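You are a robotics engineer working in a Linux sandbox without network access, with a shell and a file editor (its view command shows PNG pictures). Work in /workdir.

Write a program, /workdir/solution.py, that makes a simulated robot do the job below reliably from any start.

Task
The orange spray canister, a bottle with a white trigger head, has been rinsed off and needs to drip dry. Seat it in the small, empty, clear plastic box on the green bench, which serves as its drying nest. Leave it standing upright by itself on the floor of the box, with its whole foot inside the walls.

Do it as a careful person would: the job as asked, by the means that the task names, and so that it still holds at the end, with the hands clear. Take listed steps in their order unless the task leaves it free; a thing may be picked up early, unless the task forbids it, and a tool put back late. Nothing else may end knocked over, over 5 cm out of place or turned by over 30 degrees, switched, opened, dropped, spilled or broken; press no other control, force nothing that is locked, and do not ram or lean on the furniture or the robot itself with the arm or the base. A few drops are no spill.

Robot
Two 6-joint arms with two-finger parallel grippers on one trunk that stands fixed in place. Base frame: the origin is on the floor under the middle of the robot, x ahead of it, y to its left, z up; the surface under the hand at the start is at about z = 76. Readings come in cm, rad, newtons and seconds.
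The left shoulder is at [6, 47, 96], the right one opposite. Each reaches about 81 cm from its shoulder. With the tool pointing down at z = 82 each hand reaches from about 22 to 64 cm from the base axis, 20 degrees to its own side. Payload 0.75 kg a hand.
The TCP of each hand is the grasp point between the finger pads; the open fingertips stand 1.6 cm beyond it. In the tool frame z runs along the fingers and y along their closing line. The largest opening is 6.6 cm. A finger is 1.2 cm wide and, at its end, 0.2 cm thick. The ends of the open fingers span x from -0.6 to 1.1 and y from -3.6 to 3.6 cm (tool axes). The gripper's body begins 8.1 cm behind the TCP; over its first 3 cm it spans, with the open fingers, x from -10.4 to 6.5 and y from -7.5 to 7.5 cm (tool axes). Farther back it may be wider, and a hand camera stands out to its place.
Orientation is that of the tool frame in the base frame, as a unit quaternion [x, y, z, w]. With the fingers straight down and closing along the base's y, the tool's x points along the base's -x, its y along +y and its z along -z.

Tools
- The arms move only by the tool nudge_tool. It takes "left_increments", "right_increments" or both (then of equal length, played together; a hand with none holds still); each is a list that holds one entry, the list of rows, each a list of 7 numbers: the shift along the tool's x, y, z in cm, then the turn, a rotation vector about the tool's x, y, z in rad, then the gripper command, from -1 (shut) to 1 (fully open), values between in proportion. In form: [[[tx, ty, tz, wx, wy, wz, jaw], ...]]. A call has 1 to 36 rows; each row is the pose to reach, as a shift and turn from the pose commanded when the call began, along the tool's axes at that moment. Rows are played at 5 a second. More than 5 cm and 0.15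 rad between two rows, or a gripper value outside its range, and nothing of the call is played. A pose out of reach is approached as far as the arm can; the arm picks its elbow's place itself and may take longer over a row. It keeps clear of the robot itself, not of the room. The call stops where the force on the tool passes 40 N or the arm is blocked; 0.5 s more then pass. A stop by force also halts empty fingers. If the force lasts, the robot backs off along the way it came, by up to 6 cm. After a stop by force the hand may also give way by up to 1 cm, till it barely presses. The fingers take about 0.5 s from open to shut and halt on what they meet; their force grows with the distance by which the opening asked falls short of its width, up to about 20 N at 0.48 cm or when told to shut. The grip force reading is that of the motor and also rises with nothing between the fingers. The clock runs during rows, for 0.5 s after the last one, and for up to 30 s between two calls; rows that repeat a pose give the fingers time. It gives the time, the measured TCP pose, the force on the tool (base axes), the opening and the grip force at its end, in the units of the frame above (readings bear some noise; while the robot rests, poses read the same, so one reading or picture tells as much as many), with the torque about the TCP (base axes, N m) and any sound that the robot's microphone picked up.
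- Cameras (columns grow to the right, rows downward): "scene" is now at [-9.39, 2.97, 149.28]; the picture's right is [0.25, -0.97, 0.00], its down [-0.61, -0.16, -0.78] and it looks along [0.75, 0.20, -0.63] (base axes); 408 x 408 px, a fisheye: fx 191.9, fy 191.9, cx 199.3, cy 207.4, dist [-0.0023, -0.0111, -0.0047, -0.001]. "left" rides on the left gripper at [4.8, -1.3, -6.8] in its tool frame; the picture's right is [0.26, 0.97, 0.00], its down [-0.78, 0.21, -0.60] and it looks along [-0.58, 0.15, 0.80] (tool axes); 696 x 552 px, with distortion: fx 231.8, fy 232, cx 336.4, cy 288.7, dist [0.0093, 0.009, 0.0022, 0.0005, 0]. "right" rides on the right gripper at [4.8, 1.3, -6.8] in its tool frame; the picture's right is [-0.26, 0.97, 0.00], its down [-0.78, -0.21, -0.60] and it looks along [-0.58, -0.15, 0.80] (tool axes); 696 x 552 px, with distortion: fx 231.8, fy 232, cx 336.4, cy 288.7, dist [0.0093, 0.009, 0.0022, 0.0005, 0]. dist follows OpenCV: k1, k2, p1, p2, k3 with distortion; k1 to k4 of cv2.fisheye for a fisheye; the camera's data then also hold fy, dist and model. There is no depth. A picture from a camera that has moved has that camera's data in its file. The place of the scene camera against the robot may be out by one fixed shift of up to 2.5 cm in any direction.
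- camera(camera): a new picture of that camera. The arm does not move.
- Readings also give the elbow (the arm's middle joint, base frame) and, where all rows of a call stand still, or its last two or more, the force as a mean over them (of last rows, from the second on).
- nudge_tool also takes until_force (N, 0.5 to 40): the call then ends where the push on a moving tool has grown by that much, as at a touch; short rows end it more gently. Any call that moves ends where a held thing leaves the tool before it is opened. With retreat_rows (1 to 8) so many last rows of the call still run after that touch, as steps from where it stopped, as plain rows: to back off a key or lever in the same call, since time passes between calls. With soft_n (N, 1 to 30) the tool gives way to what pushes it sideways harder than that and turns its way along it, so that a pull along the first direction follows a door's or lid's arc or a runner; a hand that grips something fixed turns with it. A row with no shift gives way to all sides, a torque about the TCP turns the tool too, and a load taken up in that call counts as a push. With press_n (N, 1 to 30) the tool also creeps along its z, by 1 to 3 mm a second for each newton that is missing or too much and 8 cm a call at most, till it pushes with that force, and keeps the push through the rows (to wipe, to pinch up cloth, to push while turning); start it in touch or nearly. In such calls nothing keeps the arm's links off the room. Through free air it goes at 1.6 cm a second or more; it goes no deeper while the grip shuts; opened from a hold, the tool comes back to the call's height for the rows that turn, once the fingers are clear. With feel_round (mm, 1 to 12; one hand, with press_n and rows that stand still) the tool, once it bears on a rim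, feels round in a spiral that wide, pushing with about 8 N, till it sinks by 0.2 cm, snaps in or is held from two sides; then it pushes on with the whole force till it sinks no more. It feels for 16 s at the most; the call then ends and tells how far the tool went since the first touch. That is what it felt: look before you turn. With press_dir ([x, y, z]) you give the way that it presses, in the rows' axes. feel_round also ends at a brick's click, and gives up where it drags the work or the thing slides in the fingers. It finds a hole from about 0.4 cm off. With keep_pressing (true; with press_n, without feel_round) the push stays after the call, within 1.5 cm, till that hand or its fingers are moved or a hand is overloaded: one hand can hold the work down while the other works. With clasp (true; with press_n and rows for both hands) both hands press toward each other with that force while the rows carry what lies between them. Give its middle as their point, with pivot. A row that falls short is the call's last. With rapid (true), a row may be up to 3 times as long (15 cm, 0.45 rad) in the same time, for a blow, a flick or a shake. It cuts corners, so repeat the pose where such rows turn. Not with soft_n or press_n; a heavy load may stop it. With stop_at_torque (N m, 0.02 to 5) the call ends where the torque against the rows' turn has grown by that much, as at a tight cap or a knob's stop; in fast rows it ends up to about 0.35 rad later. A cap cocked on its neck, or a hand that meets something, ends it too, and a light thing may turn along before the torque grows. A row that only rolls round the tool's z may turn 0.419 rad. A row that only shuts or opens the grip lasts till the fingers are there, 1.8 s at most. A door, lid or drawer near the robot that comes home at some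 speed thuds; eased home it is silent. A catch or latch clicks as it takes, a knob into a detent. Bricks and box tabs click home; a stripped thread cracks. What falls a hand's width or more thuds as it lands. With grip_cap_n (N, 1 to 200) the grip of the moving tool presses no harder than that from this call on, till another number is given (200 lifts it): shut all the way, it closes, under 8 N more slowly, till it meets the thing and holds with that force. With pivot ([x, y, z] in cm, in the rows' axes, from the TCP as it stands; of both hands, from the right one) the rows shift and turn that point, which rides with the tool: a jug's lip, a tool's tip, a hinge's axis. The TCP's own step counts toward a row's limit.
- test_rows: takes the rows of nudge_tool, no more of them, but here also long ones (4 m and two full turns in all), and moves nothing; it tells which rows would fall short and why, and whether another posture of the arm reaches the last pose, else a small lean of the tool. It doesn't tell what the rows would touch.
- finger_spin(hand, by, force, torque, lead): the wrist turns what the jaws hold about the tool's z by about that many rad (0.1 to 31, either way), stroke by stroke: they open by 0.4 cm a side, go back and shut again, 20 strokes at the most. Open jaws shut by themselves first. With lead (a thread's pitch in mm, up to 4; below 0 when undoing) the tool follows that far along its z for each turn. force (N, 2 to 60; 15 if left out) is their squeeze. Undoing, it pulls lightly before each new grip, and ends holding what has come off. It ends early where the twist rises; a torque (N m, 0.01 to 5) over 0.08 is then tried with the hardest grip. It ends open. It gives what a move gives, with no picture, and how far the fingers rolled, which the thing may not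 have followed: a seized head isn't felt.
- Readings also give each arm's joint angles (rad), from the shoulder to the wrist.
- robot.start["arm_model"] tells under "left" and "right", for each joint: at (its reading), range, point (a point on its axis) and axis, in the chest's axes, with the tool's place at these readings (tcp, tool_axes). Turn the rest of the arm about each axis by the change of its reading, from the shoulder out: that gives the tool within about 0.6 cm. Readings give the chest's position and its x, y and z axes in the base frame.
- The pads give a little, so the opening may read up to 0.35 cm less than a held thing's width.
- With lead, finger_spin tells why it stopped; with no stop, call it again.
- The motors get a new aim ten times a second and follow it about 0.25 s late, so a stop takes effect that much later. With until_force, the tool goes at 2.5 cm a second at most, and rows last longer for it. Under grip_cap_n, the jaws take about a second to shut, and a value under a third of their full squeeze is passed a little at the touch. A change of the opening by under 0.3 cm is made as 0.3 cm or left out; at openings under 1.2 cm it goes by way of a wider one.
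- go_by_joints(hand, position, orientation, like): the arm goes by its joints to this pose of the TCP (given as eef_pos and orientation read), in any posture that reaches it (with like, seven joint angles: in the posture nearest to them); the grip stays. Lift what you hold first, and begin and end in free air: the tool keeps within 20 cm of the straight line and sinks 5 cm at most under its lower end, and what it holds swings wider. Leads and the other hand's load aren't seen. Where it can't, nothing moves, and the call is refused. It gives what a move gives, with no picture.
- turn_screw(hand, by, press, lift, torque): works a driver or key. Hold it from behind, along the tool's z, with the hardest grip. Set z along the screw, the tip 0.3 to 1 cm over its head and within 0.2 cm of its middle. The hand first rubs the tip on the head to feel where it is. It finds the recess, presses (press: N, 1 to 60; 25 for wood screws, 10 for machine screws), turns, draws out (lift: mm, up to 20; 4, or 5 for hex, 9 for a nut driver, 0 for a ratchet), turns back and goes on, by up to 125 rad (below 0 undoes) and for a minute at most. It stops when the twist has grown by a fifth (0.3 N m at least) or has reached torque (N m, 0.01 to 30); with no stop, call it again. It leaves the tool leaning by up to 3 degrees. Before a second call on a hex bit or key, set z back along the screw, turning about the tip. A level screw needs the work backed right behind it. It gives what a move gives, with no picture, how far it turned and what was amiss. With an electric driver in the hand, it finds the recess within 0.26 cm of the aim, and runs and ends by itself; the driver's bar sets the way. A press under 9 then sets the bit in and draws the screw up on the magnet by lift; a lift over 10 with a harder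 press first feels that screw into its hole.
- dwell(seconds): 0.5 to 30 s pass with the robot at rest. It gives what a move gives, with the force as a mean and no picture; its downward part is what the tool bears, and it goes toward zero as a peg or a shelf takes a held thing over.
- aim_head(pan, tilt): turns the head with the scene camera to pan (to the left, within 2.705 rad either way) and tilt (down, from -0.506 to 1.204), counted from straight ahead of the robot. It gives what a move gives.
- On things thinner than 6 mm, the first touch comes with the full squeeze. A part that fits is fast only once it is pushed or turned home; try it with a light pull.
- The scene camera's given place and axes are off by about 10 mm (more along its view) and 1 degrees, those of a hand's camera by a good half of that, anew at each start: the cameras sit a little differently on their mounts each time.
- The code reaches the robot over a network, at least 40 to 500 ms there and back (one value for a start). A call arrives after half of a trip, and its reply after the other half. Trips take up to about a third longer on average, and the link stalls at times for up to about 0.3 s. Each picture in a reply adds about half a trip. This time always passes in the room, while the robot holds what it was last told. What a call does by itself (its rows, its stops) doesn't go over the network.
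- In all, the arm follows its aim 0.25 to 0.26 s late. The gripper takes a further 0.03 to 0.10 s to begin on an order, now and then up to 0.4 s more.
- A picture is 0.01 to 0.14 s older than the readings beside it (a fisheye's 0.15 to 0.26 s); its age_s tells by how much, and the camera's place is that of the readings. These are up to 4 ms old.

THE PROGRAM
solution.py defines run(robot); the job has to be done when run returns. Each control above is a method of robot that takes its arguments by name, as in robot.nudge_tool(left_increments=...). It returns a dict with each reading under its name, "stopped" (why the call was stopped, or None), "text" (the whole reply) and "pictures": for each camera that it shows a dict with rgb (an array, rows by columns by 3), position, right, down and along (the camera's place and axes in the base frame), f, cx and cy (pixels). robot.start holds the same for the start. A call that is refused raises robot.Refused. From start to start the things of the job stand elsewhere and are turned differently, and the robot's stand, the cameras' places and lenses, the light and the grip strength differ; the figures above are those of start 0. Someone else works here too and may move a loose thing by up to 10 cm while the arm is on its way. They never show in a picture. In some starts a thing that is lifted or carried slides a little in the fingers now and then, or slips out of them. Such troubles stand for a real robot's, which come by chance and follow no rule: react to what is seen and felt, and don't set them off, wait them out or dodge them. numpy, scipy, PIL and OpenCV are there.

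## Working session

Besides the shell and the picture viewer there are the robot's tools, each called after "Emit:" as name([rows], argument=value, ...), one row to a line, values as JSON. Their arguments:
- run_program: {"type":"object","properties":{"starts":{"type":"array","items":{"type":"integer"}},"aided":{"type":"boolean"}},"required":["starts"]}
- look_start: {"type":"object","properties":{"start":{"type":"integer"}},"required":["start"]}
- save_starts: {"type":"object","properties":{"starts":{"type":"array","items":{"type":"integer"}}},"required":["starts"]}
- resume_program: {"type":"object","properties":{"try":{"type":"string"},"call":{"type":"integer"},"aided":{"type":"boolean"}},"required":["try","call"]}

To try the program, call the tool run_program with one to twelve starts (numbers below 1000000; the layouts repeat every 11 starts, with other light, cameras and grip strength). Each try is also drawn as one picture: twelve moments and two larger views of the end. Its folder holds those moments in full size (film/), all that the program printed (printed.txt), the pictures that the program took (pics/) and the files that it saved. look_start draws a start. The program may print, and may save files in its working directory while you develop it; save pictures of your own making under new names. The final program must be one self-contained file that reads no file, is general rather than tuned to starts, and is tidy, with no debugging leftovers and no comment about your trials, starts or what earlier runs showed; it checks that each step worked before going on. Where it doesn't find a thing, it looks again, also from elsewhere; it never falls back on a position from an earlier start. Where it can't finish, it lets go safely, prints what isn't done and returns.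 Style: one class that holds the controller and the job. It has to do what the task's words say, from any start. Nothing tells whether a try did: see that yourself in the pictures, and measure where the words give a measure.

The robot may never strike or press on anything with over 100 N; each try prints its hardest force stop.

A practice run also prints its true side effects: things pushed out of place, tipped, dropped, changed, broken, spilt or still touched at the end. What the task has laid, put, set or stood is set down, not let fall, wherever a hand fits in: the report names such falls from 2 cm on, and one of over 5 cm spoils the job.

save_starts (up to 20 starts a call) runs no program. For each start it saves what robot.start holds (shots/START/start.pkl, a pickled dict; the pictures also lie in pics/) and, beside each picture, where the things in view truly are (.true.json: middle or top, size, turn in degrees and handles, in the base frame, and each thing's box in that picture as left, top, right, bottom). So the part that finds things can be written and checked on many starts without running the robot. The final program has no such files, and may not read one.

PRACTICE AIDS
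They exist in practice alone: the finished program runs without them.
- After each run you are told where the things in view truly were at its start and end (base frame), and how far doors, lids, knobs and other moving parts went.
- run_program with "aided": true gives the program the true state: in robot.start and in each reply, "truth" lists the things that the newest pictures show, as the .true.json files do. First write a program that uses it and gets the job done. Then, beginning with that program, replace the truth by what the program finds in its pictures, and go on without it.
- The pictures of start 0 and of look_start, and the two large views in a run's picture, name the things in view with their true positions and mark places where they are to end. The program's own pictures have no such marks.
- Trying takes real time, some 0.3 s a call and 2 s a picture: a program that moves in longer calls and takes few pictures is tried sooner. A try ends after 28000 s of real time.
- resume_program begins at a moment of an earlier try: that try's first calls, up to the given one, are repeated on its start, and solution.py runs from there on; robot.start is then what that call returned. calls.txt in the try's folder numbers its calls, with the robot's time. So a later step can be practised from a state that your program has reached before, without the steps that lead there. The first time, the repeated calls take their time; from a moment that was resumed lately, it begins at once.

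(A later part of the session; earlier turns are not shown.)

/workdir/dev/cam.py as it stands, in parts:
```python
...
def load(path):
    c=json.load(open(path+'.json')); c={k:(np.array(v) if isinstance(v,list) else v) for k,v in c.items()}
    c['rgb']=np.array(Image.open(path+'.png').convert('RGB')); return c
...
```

```bash
cd /workdir/dev; cat > core.py <<'E'
import numpy as np, cv2, pickle
from scipy.spatial.transform import Rotation
np.set_printoptions(precision=2,suppress=True,linewidth=160)
RAD=np.radians
UP=np.array([0.,0.,1.])
BENCH=76.0
HANDS=('left','right')
def unit(v):
    v=np.asarray(v,float); return v/np.linalg.norm(v,axis=-1,keepdims=True)
def turned(v):
    return cv2.Rodrigues(np.asarray(v,float))[0]
def turn_of(R):
    return Rotation.from_matrix(R).as_rotvec()
def wrap(a,period=2*np.pi):
    return (a+period/2)%period-period/2
def rot_z(a): return turned([0,0,a])
def rot_y(a): return turned([0,a,0])
def tool_axes(azimuth,tilt,roll=0.):
    return rot_z(azimuth)@rot_y(np.pi-tilt)@rot_z(roll)

HAND_BALLS=np.array([[0.3,s*y,z,r] for s in (-1,1) for y,z,r in ((3.5,1,.7),(3.9,-1.5,1.2),(4.5,-4,1.8),(5,-6.5,2.3))]
   +[[x,y,-10.1,2.] for x in (-8.4,-4,0,4.5) for y in (-5.5,0,5.5) if x>-8 or y==0]
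   +[[4.8,0,-7.8,2.2],[-9,0,-12,3.],[0,0,-14,4.],[0,0,-20,4.5]])

class Core:
    def __init__(self,robot):
        self.robot=robot; self.now=robot.start
        self.arm={h:self.measure_arm(h) for h in HANDS}
        self.aim={h:self.pose(h) for h in HANDS}
        self.jaw={h:1.0 for h in HANDS}
    def measure_arm(self,hand):
        m=self.now['arm_model'][hand]; k=[0,1,3,4,5,6]
        pts=np.array(m['point'])[k]+self.now['chest position']; ax=np.array(m['axis'])[k]; at=np.array(m['at'])[k]
        tcp=np.array(m['tcp'])+self.now['chest position']
        for i in range(5,-1,-1):
            R=turned(-unit(ax[i])*at[i])
            pts[i+1:]=(pts[i+1:]-pts[i])@R.T+pts[i]; ax[i+1:]=ax[i+1:]@R.T; tcp=R@(tcp-pts[i])+pts[i]
        upper=pts[2]-pts[1]
        return dict(shoulder=pts[1],upper=np.linalg.norm(upper),bend=np.arctan2(upper[0],upper[2]),
                    fore=np.linalg.norm(pts[4]-pts[2]),tool=np.linalg.norm(tcp-pts[4]),sign=np.sign(ax.sum(1)),range=np.array(m['range'])[k])
    def pose(self,hand):
        return np.array(self.now[hand+'_eef_pos']),Rotation.from_quat(self.now[hand+'_orientation']).as_matrix()
    def joints(self,hand):
        return np.delete(self.now[hand+'_joint angles'],2)
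    def forward(self,hand,q):
        a=self.arm[hand]; q=q*a['sign']; W=rot_z(q[0])
        elbow=a['shoulder']+W@rot_y(q[1]+a['bend'])[:,2]*a['upper']
        F=W@rot_y(q[1]+q[2]); wrist=elbow+F[:,2]*a['fore']
        R=F@rot_z(q[3])@rot_y(q[4])@rot_z(q[5])
        return wrist+R[:,2]*a['tool'],R,elbow,wrist
    def inverse(self,hand,p,R):
        a=self.arm[hand]; w=p-R[:,2]*a['tool']-a['shoulder']; d=np.linalg.norm(w)
        c=(d*d-a['upper']**2-a['fore']**2)/(2*a['upper']*a['fore'])
        if abs(c)>=1: return []
        knee=np.arccos(c); waist=np.arctan2(w[1],w[0])
        lean=np.arccos(w[2]/d)-np.arctan2(a['fore']*np.sin(knee),a['upper']+a['fore']*np.cos(knee))
        M=(rot_z(waist)@rot_y(lean+knee)).T@R
        out=[]
        for s in (1,-1):
            q=np.array([waist,lean-a['bend'],knee+a['bend'],np.arctan2(s*M[1,2],s*M[0,2]),s*np.arccos(np.clip(M[2,2],-1,1)),np.arctan2(s*M[2,1],-s*M[2,0])])*a['sign']
            if np.all(q>a['range'][:,0]+.08) and np.all(q<a['range'][:,1]-.08): out.append(q)
        return out
    def balls(self,hand,q):
        p,R,elbow,wrist=self.forward(hand,q)
        links=[a+(b-a)*t for a,b in ((self.arm[hand]['shoulder'],elbow),(elbow,wrist)) for t in (.4,.6,.8,1.)]
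        return np.vstack([np.c_[HAND_BALLS[:,:3]@R.T+p,HAND_BALLS[:,3]],np.c_[links,np.full(8,4.5)]])
    def clearance(self,hand,q,things):
        b=self.balls(hand,q); c,r=b[:,:3],b[:,3]
        gap=np.minimum(c[:,2]-BENCH,np.hypot(np.maximum(c[:,0]-20.5,0),np.maximum(c[:,2]-84,0)))
        if len(things): gap=np.minimum(gap,(np.linalg.norm(c[:,None]-things[None,:,:3],axis=2)-things[:,3]).min(1))
        n=len(HAND_BALLS)
        s=self.arm[hand]['shoulder']
        own=np.array([[*s+[0,0,-8],10],[*s,7],*b[n:n+4]])
        gap[:n]=np.minimum(gap[:n],(np.linalg.norm(c[:n,None]-own[None,:,:3],axis=2)-own[:,3]).min(1))
        return (gap-r).min()
    def route(self,hand,goal,things,need=2.5):
        """joint waypoints"""
        q0=self.joints(hand)
        things=np.vstack([things,self.balls(self.other(hand),self.joints(self.other(hand)))])
        ends=[self.clearance(hand,q,things) for q in (q0,goal)]
        def free(a,b):
            n=int(np.abs(b-a).max()/.06)+2
            for t in np.linspace(0,1,n)[1:]:
                q=a+(b-a)*t
                least=min(need,ends[0]-.3+8*np.abs(q-q0).max(),ends[1]-.3+8*np.abs(q-goal).max())
                if self.clearance(hand,q,things)<least: return False
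            return True
        if free(q0,goal): return [goal]
        def raised(q,by):
            return np.clip(q+[0,-by,0,0,0,0],*(self.arm[hand]['range']+[.1,-.1]).T)
        for by in (.2,.4,.6,.9):
            for way in ([raised((q0+goal)/2,by)],[raised(q0,by)],[raised(goal,by)],[raised(q0,by),raised(goal,by)]):
                full=[q0,*way,goal]
                if all(free(a,b) for a,b in zip(full,full[1:])): return full[1:]
        return None
    def other(self,hand): return HANDS[hand=='left']
    def travel(self,hand,goal,things):
        way=self.route(hand,goal,things)
        if way is None: print('no route'); return False
        for q in way:
            p,R=self.forward(hand,q)[:2]
            try:
                self.now=self.robot.go_by_joints(hand=hand,position=p.tolist(),orientation=Rotation.from_matrix(R).as_quat().tolist(),like=np.insert(q,2,0.).tolist())
            except self.robot.Refused as e:
                print('refused',e); return False
            self.aim[hand]=self.pose(hand) if self.now['stopped'] else (p,R)
            print('travel',hand,p,self.pose(hand)[0]-p,q,self.joints(hand)-q,self.now['stopped'],self.now['t'])
            if self.now['stopped']: return False
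        return True
    @staticmethod
    def between(a,b,step,turn_step=.1):
        w=turn_of(b[1]@a[1].T); n=int(max(np.linalg.norm(b[0]-a[0])/step,np.linalg.norm(w)/turn_step))+1
        return [(a[0]+(b[0]-a[0])*t,turned(w*t)@a[1]) for t in np.arange(1,n+1)/n]
    def play(self,hand,poses,jaw=None,**options):
        if jaw is not None: self.jaw[hand]=jaw
        for i in range(0,len(poses),36):
            p0,R0=self.aim[hand]; part=poses[i:i+36]
            rows=[[*(R0.T@(p-p0)).tolist(),*turn_of(R0.T@R).tolist(),self.jaw[hand]] for p,R in part]
            self.now=self.robot.nudge_tool(**{hand+'_increments':[rows]},**options)
            self.aim[hand]=self.pose(hand) if self.now['stopped'] else part[-1]
            p,R=self.pose(hand)
            print(' play',hand,len(rows),p,'off',p-part[-1][0],np.degrees(turn_of(R@part[-1][1].T)),'F',self.now[hand+'_contact_force'],'w',self.now[hand+'_gripper_width'],self.now[hand+'_finger_force'],self.now['stopped'],self.now['t'], [k for k in self.now if 'sound' in k and self.now[k]])
            if self.now['stopped']: return False
        return True
    def shift(self,hand,by=(0,0,0),turn=(0,0,0),step=2.,**options):
        p,R=self.aim[hand]
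        return self.play(hand,self.between((p,R),(p+by,turned(turn)@R),step),**options)
    def settle(self,hand,p,R,tolerance=.3,tries=3,step=2.):
        for _ in range(tries):
            at,axes=self.pose(hand); w=turn_of(R@axes.T)
            if np.linalg.norm(p-at)<tolerance and np.linalg.norm(w)<.03: break
            if not self.shift(hand,p-at,w,step): return False
        return True
    def follow(self,hand,q,poses):
        out=[]
        for p,R in poses:
            near=[s for s in self.inverse(hand,p,R) if np.abs(s-q).max()<.55]
            if not near: return None
            q=near[0]; out.append(q)
        return out
    def strain(self,hand,qs):
        qs=np.array(qs); a=self.arm[hand]
        room=np.minimum(qs-a['range'][:,0],a['range'][:,1]-qs).min()
        return 3*max(0,.35-room)/.35+3*max(0,.5-np.abs(qs[:,4]).min())/.3+3*max(0,.85-(qs[:,2]-a['bend']).min())/.35
E
cat > plan0.py <<'E'
class Plan0(Core):
    def plan(self,xy,yaw,box,box_yaw,tilts=(0,15,30,45,60,75,85),rolls=(0,np.pi),hands=HANDS):
        best=[]
        for hand in hands:
          for tilt in tilts:
            for back in (0,np.pi):
              for roll in rolls:
                R=tool_axes(yaw+back,RAD(tilt),roll); p=np.array([*xy,BENCH+20.6])
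                for q in self.inverse(hand,p-R[:,2]*8,R):
                    a=self.follow(hand,q,self.between((p-R[:,2]*8,R),(p,R),2)+self.between((p,R),(p+UP*9,R),2))
                    if a is None: continue
                    for turn in wrap(box_yaw-yaw+np.array([0,np.pi])):
                        R2=rot_z(turn)@R; p2=np.array([*box,BENCH+21])
                        b=self.follow(hand,a[-1],self.between((p+UP*9,R),(p2+UP*9,R2),2)+self.between((p2+UP*9,R2),(p2,R2),2)+self.between((p2,R2),(p2-R2[:,2]*8,R2),2))
                        if b is None: continue
                        best.append((self.strain(hand,[q]+a+b)+tilt/60+abs(turn)/4+(roll==0)*.2,hand,tilt,back,roll,turn,q))
        return sorted(best,key=lambda t:t[0])
E
cat core.py plan0.py > t0.py; cat >> t0.py <<'E'
import json
class Fake: pass
for s in range(11):
    r=Fake(); r.start=pickle.load(open(f'../shots/{s}/start.pkl','rb'))
    j=Plan0(r)
    T={t['name']:t for t in json.load(open(f'../shots/{s}/pics/000_scene.true.json'))['things']}
    b=T['glue remover spray']; x=T['clear lidded box']
    if s==0:
        for h in HANDS: print(j.arm[h], j.forward(h,j.joints(h))[0]-j.pose(h)[0], j.inverse(h,*j.pose(h)),j.joints(h))
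    print(s,b['centre'],b['yaw'],x['centre'])
    for c in j.plan(b['centre'][:2],RAD(b['yaw']+180),x['centre'][:2],RAD(x['yaw']))[:3]: print('    %.2f %s tilt %d back %.1f roll %.1f turn %.2f'%c[:6],c[6])
E
time python3 t0.py
```

```text
{'shoulder': array([ 5.99, 47.  , 95.99]), 'upper': np.float64(30.582859578528616), 'bend': np.float64(0.1957987043026438), 'fore': np.float64(30.004701297731287), 'tool': np.float64(19.981231817867254), 'sign': array([-1.,  1.,  1., -1.,  1., -1.]), 'range': array([[-3.05,  3.05],
       [-1.82,  1.22],
       [ 0.03,  3.11],
       [-3.05,  3.05],
       [-1.83,  2.2 ],
       [-3.05,  3.05]])} [-0.02  0.03 -0.01] [array([0.68, 0.01, 1.71, 0.  , 1.43, 0.68])] [0.68 0.01 1.71 0.   1.43 0.68]
{'shoulder': array([  5.99, -47.  ,  95.99]), 'upper': np.float64(30.58977280072541), 'bend': np.float64(0.19581913076173657), 'fore': np.float64(30.00041832996913), 'tool': np.float64(19.972054585696206), 'sign': array([1., 1., 1., 1., 1., 1.]), 'range': array([[-3.05,  3.05],
       [-1.82,  1.22],
       [ 0.03,  3.11],
       [-3.05,  3.05],
       [-1.83,  2.2 ],
       [-3.05,  3.05]])} [-0.    0.02 -0.01] [array([ 1.08,  0.48,  0.88, -0.  ,  1.8 ,  1.08])] [1.08 0.48 0.87 0.   1.8  1.08]
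0 [32.4, 23.9, 87.2] 116.0 [33.0, -5.0, 79.0]
    0.86 left tilt 45 back 0.0 roll 3.1 turn -0.45 [ 0.29 -0.54  2.39  0.76  0.85  1.93]
    0.86 left tilt 45 back 0.0 roll 3.1 turn -0.45 [ 0.29 -0.54  2.39 -2.38 -0.85 -1.22]
    1.06 left tilt 45 back 0.0 roll 0.0 turn -0.45 [ 0.29 -0.54  2.39  0.76  0.85 -1.22]
1 [40.4, 6.4, 87.2] 144.0 [38.0, -10.0, 79.0]
    1.93 left tilt 85 back 0.0 roll 0.0 turn -0.94 [ 1.11  0.18  2.41  0.59 -1.   -0.3 ]
    4.21 left tilt 60 back 0.0 roll 0.0 turn -0.94 [ 1.06 -0.04  2.16 -1.53  0.37  1.75]
    4.57 left tilt 75 back 0.0 roll 0.0 turn -0.94 [ 1.1   0.04  2.35  0.77 -0.68 -0.52]
2 [26.0, 20.9, 87.2] -142.0 [33.0, 0.0, 79.0]
    0.73 left tilt 30 back 3.1 roll 3.1 turn 0.91 [0.51 0.   1.74 0.48 1.61 1.14]
    0.93 left tilt 30 back 3.1 roll 0.0 turn 0.91 [ 0.51  0.    1.74  0.48  1.61 -2.  ]
    0.98 left tilt 45 back 3.1 roll 3.1 turn 0.91 [0.37 0.12 1.75 0.66 1.71 0.98]
3 [34.9, 16.9, 87.2] -116.0 [43.0, -15.0, 79.0]
    3.71 left tilt 85 back 3.1 roll 3.1 turn 0.45 [0.12 0.5  1.83 1.28 1.75 0.78]
    3.91 left tilt 85 back 3.1 roll 0.0 turn 0.45 [ 0.12  0.5   1.83  1.28  1.75 -2.36]
    4.19 right tilt 85 back 0.0 roll 0.0 turn 0.45 [ 1.17  0.52  1.79  0.08 -0.65 -0.06]
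4 [39.2, 25.2, 87.2] 140.0 [33.0, 0.0, 79.0]
    0.92 left tilt 30 back 0.0 roll 0.0 turn -0.87 [ 0.52 -0.31  2.07  0.12  0.87 -0.23]
    2.73 left tilt 15 back 0.0 roll 0.0 turn -0.87 [ 0.56 -0.11  1.77  0.04  1.22 -0.15]
    2.82 left tilt 30 back 0.0 roll 3.1 turn -0.87 [ 0.52 -0.31  2.07  0.12  0.87  2.91]
5 [26.8, 17.1, 87.2] 95.0 [33.0, 0.0, 79.0]
    0.52 left tilt 30 back 0.0 roll 3.1 turn -0.09 [ 0.68 -0.33  2.09  0.43  1.05  2.19]
    0.72 left tilt 30 back 0.0 roll 0.0 turn -0.09 [ 0.68 -0.33  2.09  0.43  1.05 -0.95]
    0.77 left tilt 45 back 0.0 roll 3.1 turn -0.09 [ 0.49 -0.42  2.31  0.82  0.94  1.75]
6 [32.2, 23.1, 87.2] -90.0 [33.0, -5.0, 79.0]
    0.75 left tilt 45 back 3.1 roll 3.1 turn 0.00 [ 0.16 -0.25  2.17  0.84  1.22  1.42]
    0.75 left tilt 45 back 3.1 roll 3.1 turn 0.00 [ 0.16 -0.25  2.17 -2.3  -1.22 -1.72]
    0.95 left tilt 45 back 3.1 roll 0.0 turn 0.00 [ 0.16 -0.25  2.17  0.84  1.22 -1.72]
7 [28.4, 16.1, 87.2] -23.0 [33.0, -5.0, 79.0]
    1.24 left tilt 45 back 3.1 roll 0.0 turn -1.17 [ 1.39 -0.35  2.26 -0.83  0.93  1.4 ]
    1.91 left tilt 85 back 3.1 roll 0.0 turn -1.17 [ 1.73  0.03  2.65  1.39 -1.39 -0.46]
    2.27 left tilt 30 back 3.1 roll 0.0 turn -1.17 [ 1.21 -0.27  2.03 -0.43  1.05  0.97]
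8 [29.5, 31.9, 87.2] 48.0 [33.0, 0.0, 79.0]
    0.68 left tilt 30 back 0.0 roll 3.1 turn 0.73 [ 0.14 -0.07  1.83  0.43  1.68  0.96]
    0.88 left tilt 30 back 0.0 roll 0.0 turn 0.73 [ 0.14 -0.07  1.83  0.43  1.68 -2.18]
    0.93 left tilt 45 back 0.0 roll 3.1 turn 0.73 [0.01 0.07 1.81 0.58 1.8  0.83]
9 [34.0, 18.7, 87.2] 6.0 [33.0, -5.0, 79.0]
    1.37 left tilt 45 back 3.1 roll 0.0 turn -1.68 [ 1.3  -0.09  2.   -0.84  1.22  1.71]
    2.41 left tilt 30 back 3.1 roll 0.0 turn -1.68 [ 1.13 -0.08  1.84 -0.52  1.24  1.37]
    2.66 left tilt 85 back 3.1 roll 0.0 turn -1.68 [ 1.56  0.27  2.25  1.7  -1.56 -0.62]
10 [36.6, 28.0, 87.2] 145.0 [33.0, 0.0, 79.0]
    0.94 left tilt 30 back 0.0 roll 0.0 turn -0.96 [ 0.52 -0.44  2.18  0.06  0.89 -0.12]
    2.72 left tilt 15 back 0.0 roll 0.0 turn -0.96 [ 0.54 -0.23  1.9   0.02  1.21 -0.07]
    2.91 left tilt 15 back 3.1 roll 3.1 turn 2.18 [ 0.56  0.25  1.32 -0.01  1.83 -0.05]
real	0m1.528s
user	0m1.522s
sys	0m0.098s
```

```bash
cd /workdir/dev; cat > e2.py <<'E'
class E2(Plan0):
    n=0
    def shot(self,cams,tag):
        out={'tag':tag,'pictures':{},'truth':{}}
        for c in cams:
            r=self.robot.camera(camera=c); out['pictures'][c]=r['pictures'][c]
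            for t in r['truth']:
                if 'glue' in t['name'] or 'clear lidded' in t['name']: out['truth'][t['name']]=t
        out['now']={k:v for k,v in self.now.items() if k.startswith(HANDS)}
        self.T.update(out['truth']); out['truth']=dict(self.T)
        pickle.dump(out,open(f'shot_{self.n:02d}_{tag}.pkl','wb')); self.n+=1
        b=self.T['glue remover spray']; x=self.T['clear lidded box']
        print('TRUTH',tag,b['centre'],b['yaw'],b['tilt'],b['foot_top_z'],'box',x['centre'],x['yaw'])
    def bottle(self):
        b=self.T['glue remover spray']; yaw=RAD(b['yaw']+180); h=np.array([np.cos(yaw),np.sin(yaw),0])
        return np.array(b['centre'])-h*0.6,yaw
    def things(self):
        c,yaw=self.bottle(); h=np.array([np.cos(yaw),np.sin(yaw),0]); x=np.array(self.T['clear lidded box']['centre'])
        return np.array([[*c+UP*z,r] for z,r in ((-7,4.5),(-2,4.5),(3,3))]+[[*c+UP*9.8+h*s,2] for s in (-2.5,0,2.5,4.5)]+[[*x+[0,y,-1],5.5] for y in (-4,0,4)])
    def watch(self,hand,target,azimuth,dists=(26,23,30),elevs=(30,40),sides=(0,.25,-.25,.5,-.5)):
        for side in sides:
          for dist in dists:
            for el in elevs:
              for roll in (np.pi/2,-np.pi/2):
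                R=tool_axes(azimuth+side,RAD(90-el),roll); p=target-R[:,2]*(dist-6.8)-R[:,0]*4.8
                for q in sorted(self.inverse(hand,p,R),key=lambda q:np.abs(q-self.joints(hand)).sum()):
                    if self.clearance(hand,q,self.things())>3 and self.route(hand,q,self.things()):
                        print('watch',side,dist,el,roll)
                        return self.travel(hand,q,self.things())
        print('no watch')
    def run(self):
        self.T={}
        self.robot.aim_head(pan=0.2,tilt=0.95)
        self.shot(['scene'],'start')
        x=np.array(self.T['clear lidded box']['centre'])
        self.shift('left',UP*max(0,106-self.pose('left')[0][2]))
        self.watch('right',x+UP*5,RAD(90))
        self.shot(['scene'],'start')
        for k in range(3):
            c,yaw=self.bottle(); x=np.array(self.T['clear lidded box']['centre'])
            plan=self.plan(c[:2],yaw,x[:2],RAD(self.T['clear lidded box']['yaw']),hands=('left',))[0]
            print(plan)
            _,hand,tilt,back,roll,turn,q=plan
            self.travel(hand,q,self.things())
            self.shot(['scene','left','right'],'pre')
            if np.linalg.norm(self.bottle()[0]-c)<1: break
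        c,yaw=self.bottle()
        R=tool_axes(yaw+back,RAD(tilt),roll); p=np.array([*c[:2],BENCH+20.8])
        self.settle(hand,p-R[:,2]*8,R)
        self.shift(hand,R[:,2]*8,step=1.5); self.settle(hand,p,R)
        self.shot(['scene','left'],'at')
        self.play(hand,[self.aim[hand]]*5,jaw=-1.)
        self.shot(['scene','left'],'shut')
        self.shift(hand,UP*9.5,step=1.)
        self.shot(['scene','left','right'],'lifted')
        x=np.array(self.T['clear lidded box']['centre'])
        R2=rot_z(turn)@R; p2=np.array([*x[:2],BENCH+20.8+8.5])
        at,ax=self.pose(hand)
        self.shift(hand,p2-at,turn_of(R2@ax.T),step=1.5)
        self.shot(['scene','left','right'],'over')
        if self.now['left_gripper_width']<1: print('LOST'); return
        for k in range(2):
            b=self.T['glue remover spray']; x=np.array(self.T['clear lidded box']['centre'])
            self.shift(hand,[x[0]-b['centre'][0],x[1]-b['centre'][1],83.5-b['foot_top_z'][0]])
            self.shot(['scene'],'fix')
        self.shift(hand,-UP*4,step=.7)
        self.shot(['scene','left','right'],'in')
        self.shift(hand,-UP*(self.T['glue remover spray']['foot_top_z'][0]-76.4+.5),step=.5)
        self.shot(['scene','right'],'down')
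        self.play(hand,[self.aim[hand]]*4,jaw=1.)
        self.shift(hand,-self.pose(hand)[1][:,2]*9)
        self.shot(['scene','left','right'],'end')
def run(robot):
    E2(robot).run()
E
cat core.py plan0.py e2.py > ../solution.py
```

```text
(no output)
```

Emit:
run_program(starts=[0], aided=true)

```text
start 0: the program ran to its end; ended at 35 s after 41 calls; force stops 0; side effects: none; picture: runs/003_start0/film.png
truly, at the start (base frame, cm): glue remover spray middle [32.4, 23.9, 87.2], turned 116.0 degrees; sample box top [33.0, -5.0, 76.4], turned -90.0 degrees; glue remover spray trigger middle [33.7, 21.2, 94.0], turned to -0.0 degrees (shut 0.0, open 20.0); clear lidded box middle [33.0, -5.0, 79.0], turned -90.0 degrees; plastic cover middle [49.9, 24.4, 77.6], turned -94.0 degrees; plastic cover middle [51.3, 24.2, 77.6], turned -94.0 degrees; plastic cover middle [52.8, 24.1, 77.6], turned -94.0 degrees; plastic cover middle [54.3, 24.3, 77.6], turned -94.0 degrees; plastic cover middle [55.8, 24.1, 77.6], turned -94.0 degrees; plastic cover middle [49.8, 8.0, 77.6], turned -90.0 degrees; plastic cover middle [57.2, 23.8, 77.6], turned -94.0 degrees; grooved jig number 7 middle [56.5, 24.0, 76.8], turned -94.0 degrees; plastic cover middle [51.3, 8.1, 77.6], turned -90.0 degrees; chipped cover middle [58.8, 24.5, 77.6], turned -94.0 degrees; plastic cover middle [52.8, 8.1, 77.6], turned -90.0 degrees; plastic cover middle [54.3, 8.1, 77.6], turned -90.0 degrees
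truly, at the end (base frame, cm): glue remover spray middle [32.3, -6.5, 87.6], turned 91.0 degrees; glue remover spray trigger middle [32.3, -9.6, 94.4], turned to -0.0 degrees (shut 0.0, open 20.0); roller wheel middle [51.0, -20.0, 77.5], turned to 0.4 degrees (shut 0.0, open 360.0); hand roller middle [51.0, -13.7, 77.2], turned -90.0 degrees; clear lidded box middle [33.0, -5.0, 79.0], turned -90.0 degrees; clear key middle [61.0, -12.2, 78.6], slid to -0.0 (shut 0.0, open 0.2); press ram middle [62.0, -38.0, 87.5], slid to 0.0 (shut 0.0, open 2.8); plus-one key middle [61.0, -8.3, 78.6], slid to -0.0 (shut 0.0, open 0.2); strip counter middle [63.0, -10.0, 77.3], turned -90.0 degrees; plastic cover middle [49.8, 8.0, 77.6], turned -90.0 degrees; plastic cover middle [51.3, 8.1, 77.6], turned -90.0 degrees; plastic cover middle [52.8, 8.1, 77.6], turned -90.0 degrees; plastic cover middle [54.3, 8.1, 77.6], turned -90.0 degrees; press lever middle [60.9, -42.0, 107.8], turned to -0.0 degrees (shut 0.0, open 80.0); plastic cover middle [55.8, 7.8, 77.6], turned -90.0 degrees; plastic cover middle [57.2, 7.9, 77.6], turned -90.0 degrees
truly, parts that move: glue remover spray trigger turns from 0 (shut) to 20 (open) degrees: -0 at the start, -0 to -0 on the way, -0 at the end; roller wheel turns from 0 (shut) to 360 (open) degrees: 0.4 at the start, 0.4 to 0.4 on the way, 0.4 at the end; clear key slides from 0 (shut) to 2 (open) mm: -0 at the start, -0 to -0 on the way, -0 at the end; press ram slides from 0 (shut) to 28 (open) mm: 0 at the start, 0 to 0 on the way, 0 at the end; plus-one key slides from 0 (shut) to 2 (open) mm: -0 at the start, -0 to -0 on the way, -0 at the end; press lever turns from 0 (shut) to 80 (open) degrees: -0 at the start, -0 to -0 on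 the way, -0 at the end
, np.float64(-0.45378560551852587), array([ 0.27, -0.55,  2.4 ,  0.77,  0.87,  1.91]))
travel left [ 29.66  29.52 102.26] [ 0.01 -0.06 -0.56] [ 0.27 -0.55  2.4   0.77  0.87  1.91] [ 0.    0.02 -0.   -0.    0.01 -0.01] None 7.3
TRUTH pre [32.4, 23.9, 87.2] 116.0 0 [76.0, 98.5] box [33.0, -5.0, 79.0] -90.0
 play left 1 [ 29.58  29.54 102.23] off [-0.06 -0.05 -0.78] [ 0.65  1.5  -0.54] F [8.0, -2.7, -2.8] w 6.59 0.1 None 8.9 []
 play left 6 [32.14 24.63 97.53] off [0.02 0.13 0.17] [ 0.3   0.02 -0.21] F [-0.1, 1.9, 6.1] w 6.59 0.1 None 10.8 []
 play left 1 [32.15 24.31 96.83] off [ 0.03 -0.    0.2 ] [ 0.24 -0.1   0.02] F [1.1, 2.3, 4.8] w 6.59 0.2 None 11.6 []
TRUTH at [32.4, 23.9, 87.2] 116.0 0 [76.0, 98.5] box [33.0, -5.0, 79.0] -90.0
 play left 5 [32.1  24.2  96.83] off [-0.02 -0.11  0.2 ] [ 0.05 -0.39 -0.32] F [-4.1, -1.3, 5.0] w 2.48 19.9 None 14.2 []
TRUTH shut [32.6, 24.0, 87.3] 116.0 1 [76.0, 98.6] box [33.0, -5.0, 79.0] -90.0
 play left 10 [ 31.98  24.41 104.09] off [-0.14  0.1  -2.04] [ 2.03  2.44 -0.5 ] F [1.4, -2.6, -16.9] w 2.39 20.3 None 17.4 []
TRUTH lifted [31.8, 23.5, 94.4] 119.0 6 [82.8, 106.1] box [33.0, -5.0, 79.0] -90.0
 play left 20 [ 33.31  -4.78 105.55] off [ 0.17  0.32 -1.79] [ 1.77  0.79 -0.01] F [-14.2, 20.2, -12.0] w 2.37 20.4 None 22.8 []
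TRUTH over [33.0, -5.7, 95.4] 93.0 8 [83.5, 107.3] box [33.0, -5.0, 79.0] -90.0
 play left 1 [ 33.33  -4.6  105.03] off [ 0.19 -0.2  -2.31] [ 2.31  0.84 -0.3 ] F [8.0, -10.8, 0.2] w 2.37 20.2 None 24.4 []
TRUTH fix [32.9, -5.3, 94.7] 93.0 8 [82.9, 106.6] box [33.0, -5.0, 79.0] -90.0
 play left 1 [ 33.5   -4.29 104.81] off [ 0.26 -0.19 -3.13] [ 2.75  1.13 -0.24] F [10.4, -14.8, -2.2] w 2.37 19.9 None 25.5 []
TRUTH fix [33.1, -5.0, 94.6] 93.0 7 [82.8, 106.5] box [33.0, -5.0, 79.0] -90.0
 play left 6 [ 33.36  -4.01 101.84] off [ 0.12  0.09 -2.1 ] [ 2.1   0.84 -0.3 ] F [6.5, -9.0, 0.2] w 2.37 19.9 None 27.6 []
TRUTH in [33.1, -4.8, 91.7] 93.0 8 [79.8, 103.6] box [33.0, -5.0, 79.0] -90.0
 play left 8 [33.25 -3.97 98.98] off [ 0.01  0.13 -1.06] [ 1.52  0.19 -0.37] F [1.5, -1.8, 3.3] w 2.37 19.5 None 30.6 []
TRUTH down [33.2, -4.9, 88.8] 93.0 8 [76.9, 100.8] box [33.0, -5.0, 79.0] -90.0
 play left 4 [33.23 -3.95 98.9 ] off [-0.01  0.15 -1.14] [ 1.34  0.52 -0.43] F [-1.2, 1.3, 1.0] w 6.57 0.0 None 32.8 []
 play left 5 [ 33.53   2.02 104.36] off [ 0.38 -0.42 -1.86] [ 1.59  1.27 -0.14] F [12.6, -15.3, 0.3] w 6.57 0.2 None 34.5 []
TRUTH end [32.3, -6.5, 87.6] 91.0 0 [76.4, 98.9] box [33.0, -5.0, 79.0] -90.0
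```

```bash
cd /workdir/dev; cat > mont.py <<'E'
import sys,glob,pickle
from PIL import Image, ImageDraw
def mont(items,out='/workdir/pics/m.png',cols=3,size=(696,552)):
    W=Image.new('RGB',(size[0]*cols,size[1]*((len(items)+cols-1)//cols)))
    for i,(n,a) in enumerate(items):
        im=Image.fromarray(a) if not isinstance(a,Image.Image) else a
        if im.size==(408,408): im=im.crop((88,100,320,284))
        im=im.resize(size,Image.LANCZOS); ImageDraw.Draw(im).text((4,4),n,fill=(255,255,0))
        W.paste(im,((i%cols)*size[0],(i//cols)*size[1]))
    W.save(out)
if __name__=='__main__':
    d=sys.argv[1]; items=[]
    for a in sys.argv[2:]:
        tag,c=a.split(':'); f=sorted(glob.glob(f'{d}/shot_*{tag}*.pkl'))[-1]
        items.append((a,pickle.load(open(f,'rb'))['pictures'][c]['rgb']))
    mont(items,size=(580,460))
E
python3 mont.py ../runs/003_start0 pre:left pre:right at:left lifted:left over:left over:right over:scene in:right end:right
```

```text
(no output)
```

View /workdir/pics/m.png

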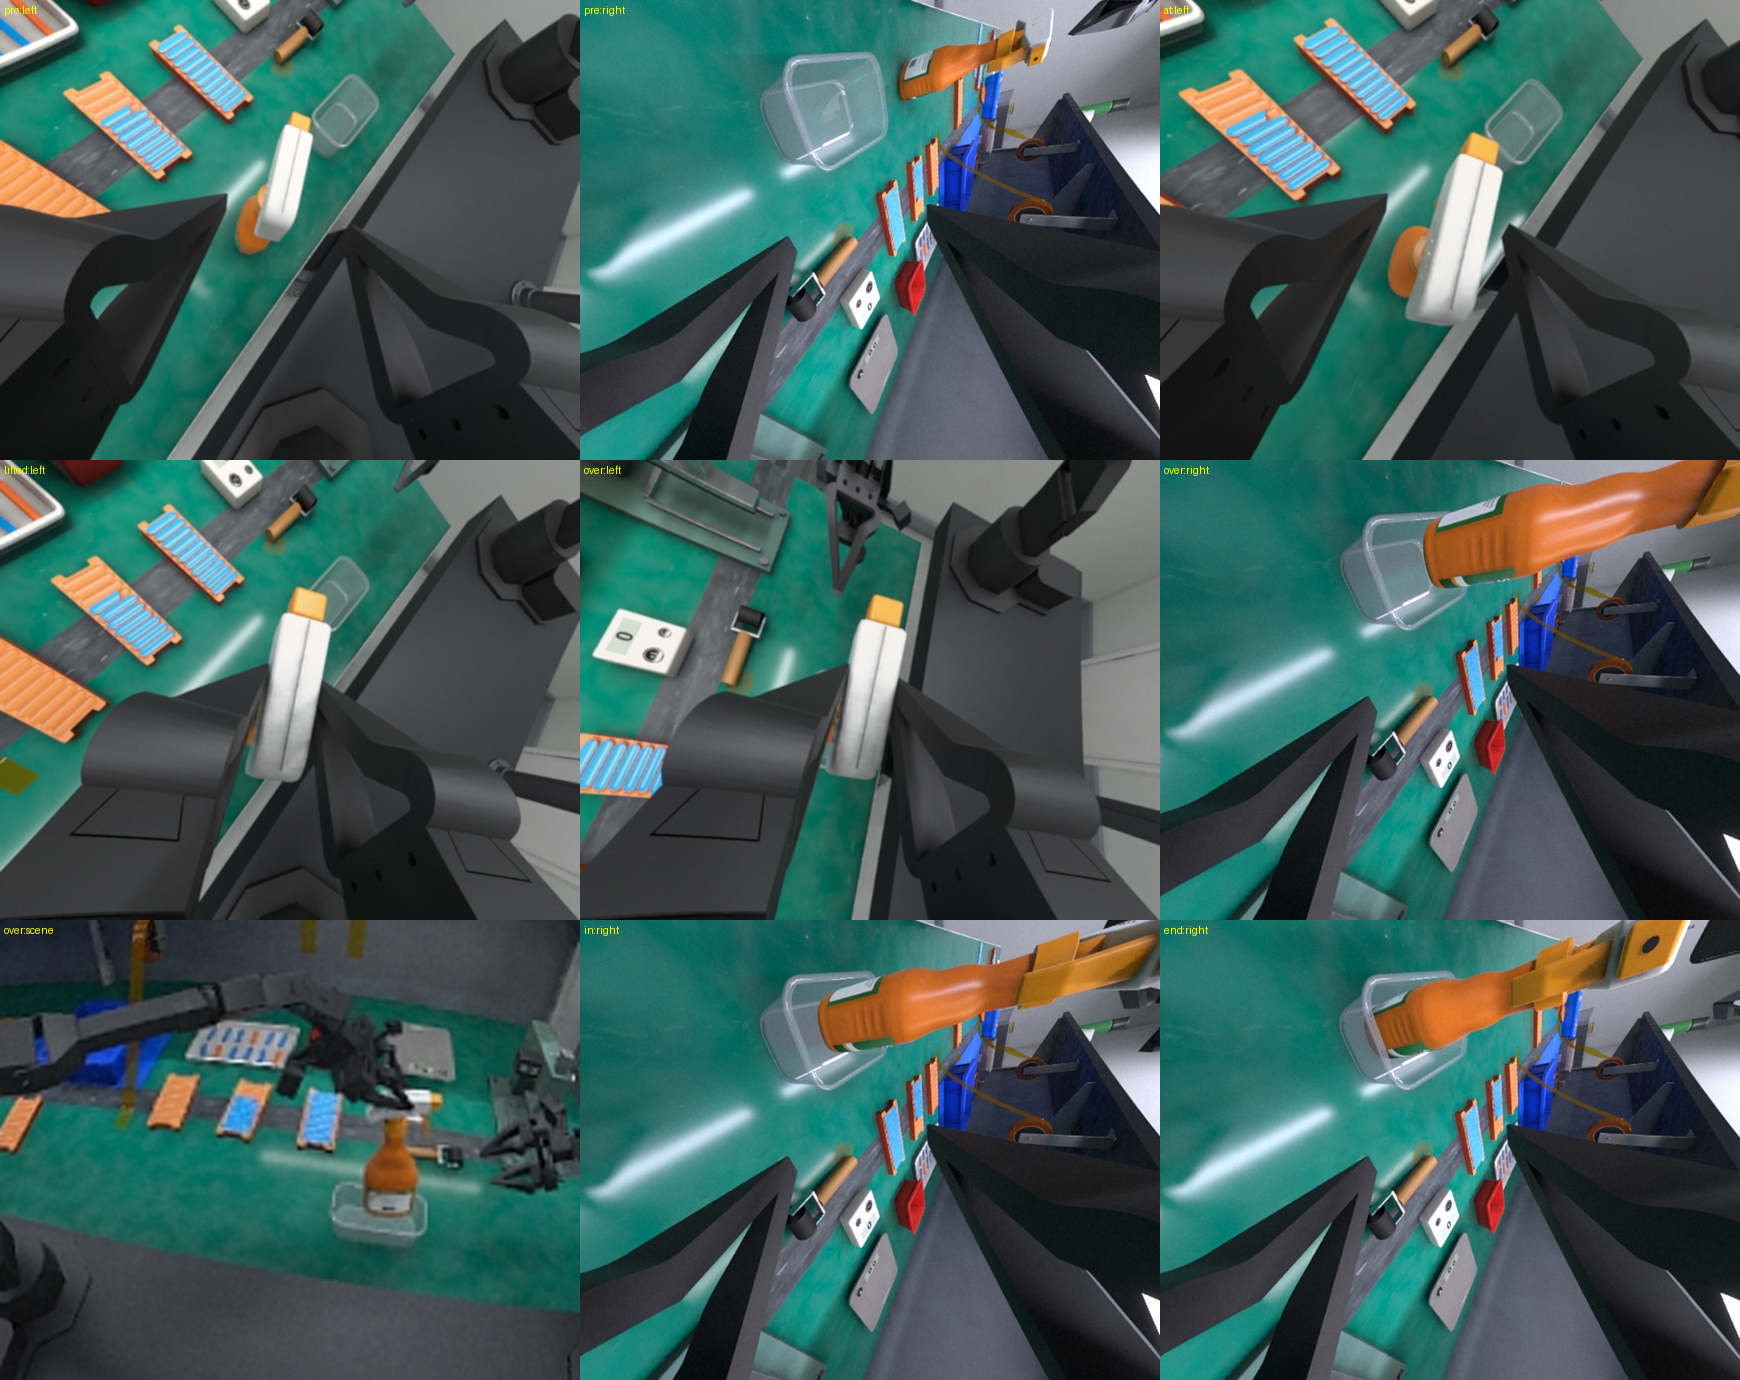

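```bash
cd /workdir/dev; python3 - <<'E'
s=open('e2.py').read()
s=s.replace("R=tool_axes(azimuth+side,RAD(90-el),roll); p=target-R[:,2]*(dist-6.8)-R[:,0]*4.8",
"V=tool_axes(azimuth+side,RAD(90-el),roll); R=V@rot_y(.14); p=target-V[:,2]*dist-R@[4.8,0,-6.8]")
s=s.replace("        self.watch('right',x+UP*5,RAD(90))\n","""        self.watch('right',self.bottle()[0]+UP*1,RAD(90),dists=(24,28),elevs=(20,30))
        self.shot(['scene','right'],'model')
        self.watch('right',x+UP*7,RAD(90),dists=(30,27,33))
""")
s=s.replace("def run(robot):\n","def run(robot):\n    import sys; sys.stdout=open('log.txt','w',buffering=1)\n")
open('e2.py','w').write(s)
E
cat core.py plan0.py e2.py > ../solution.py
```

```text
(no output)
```

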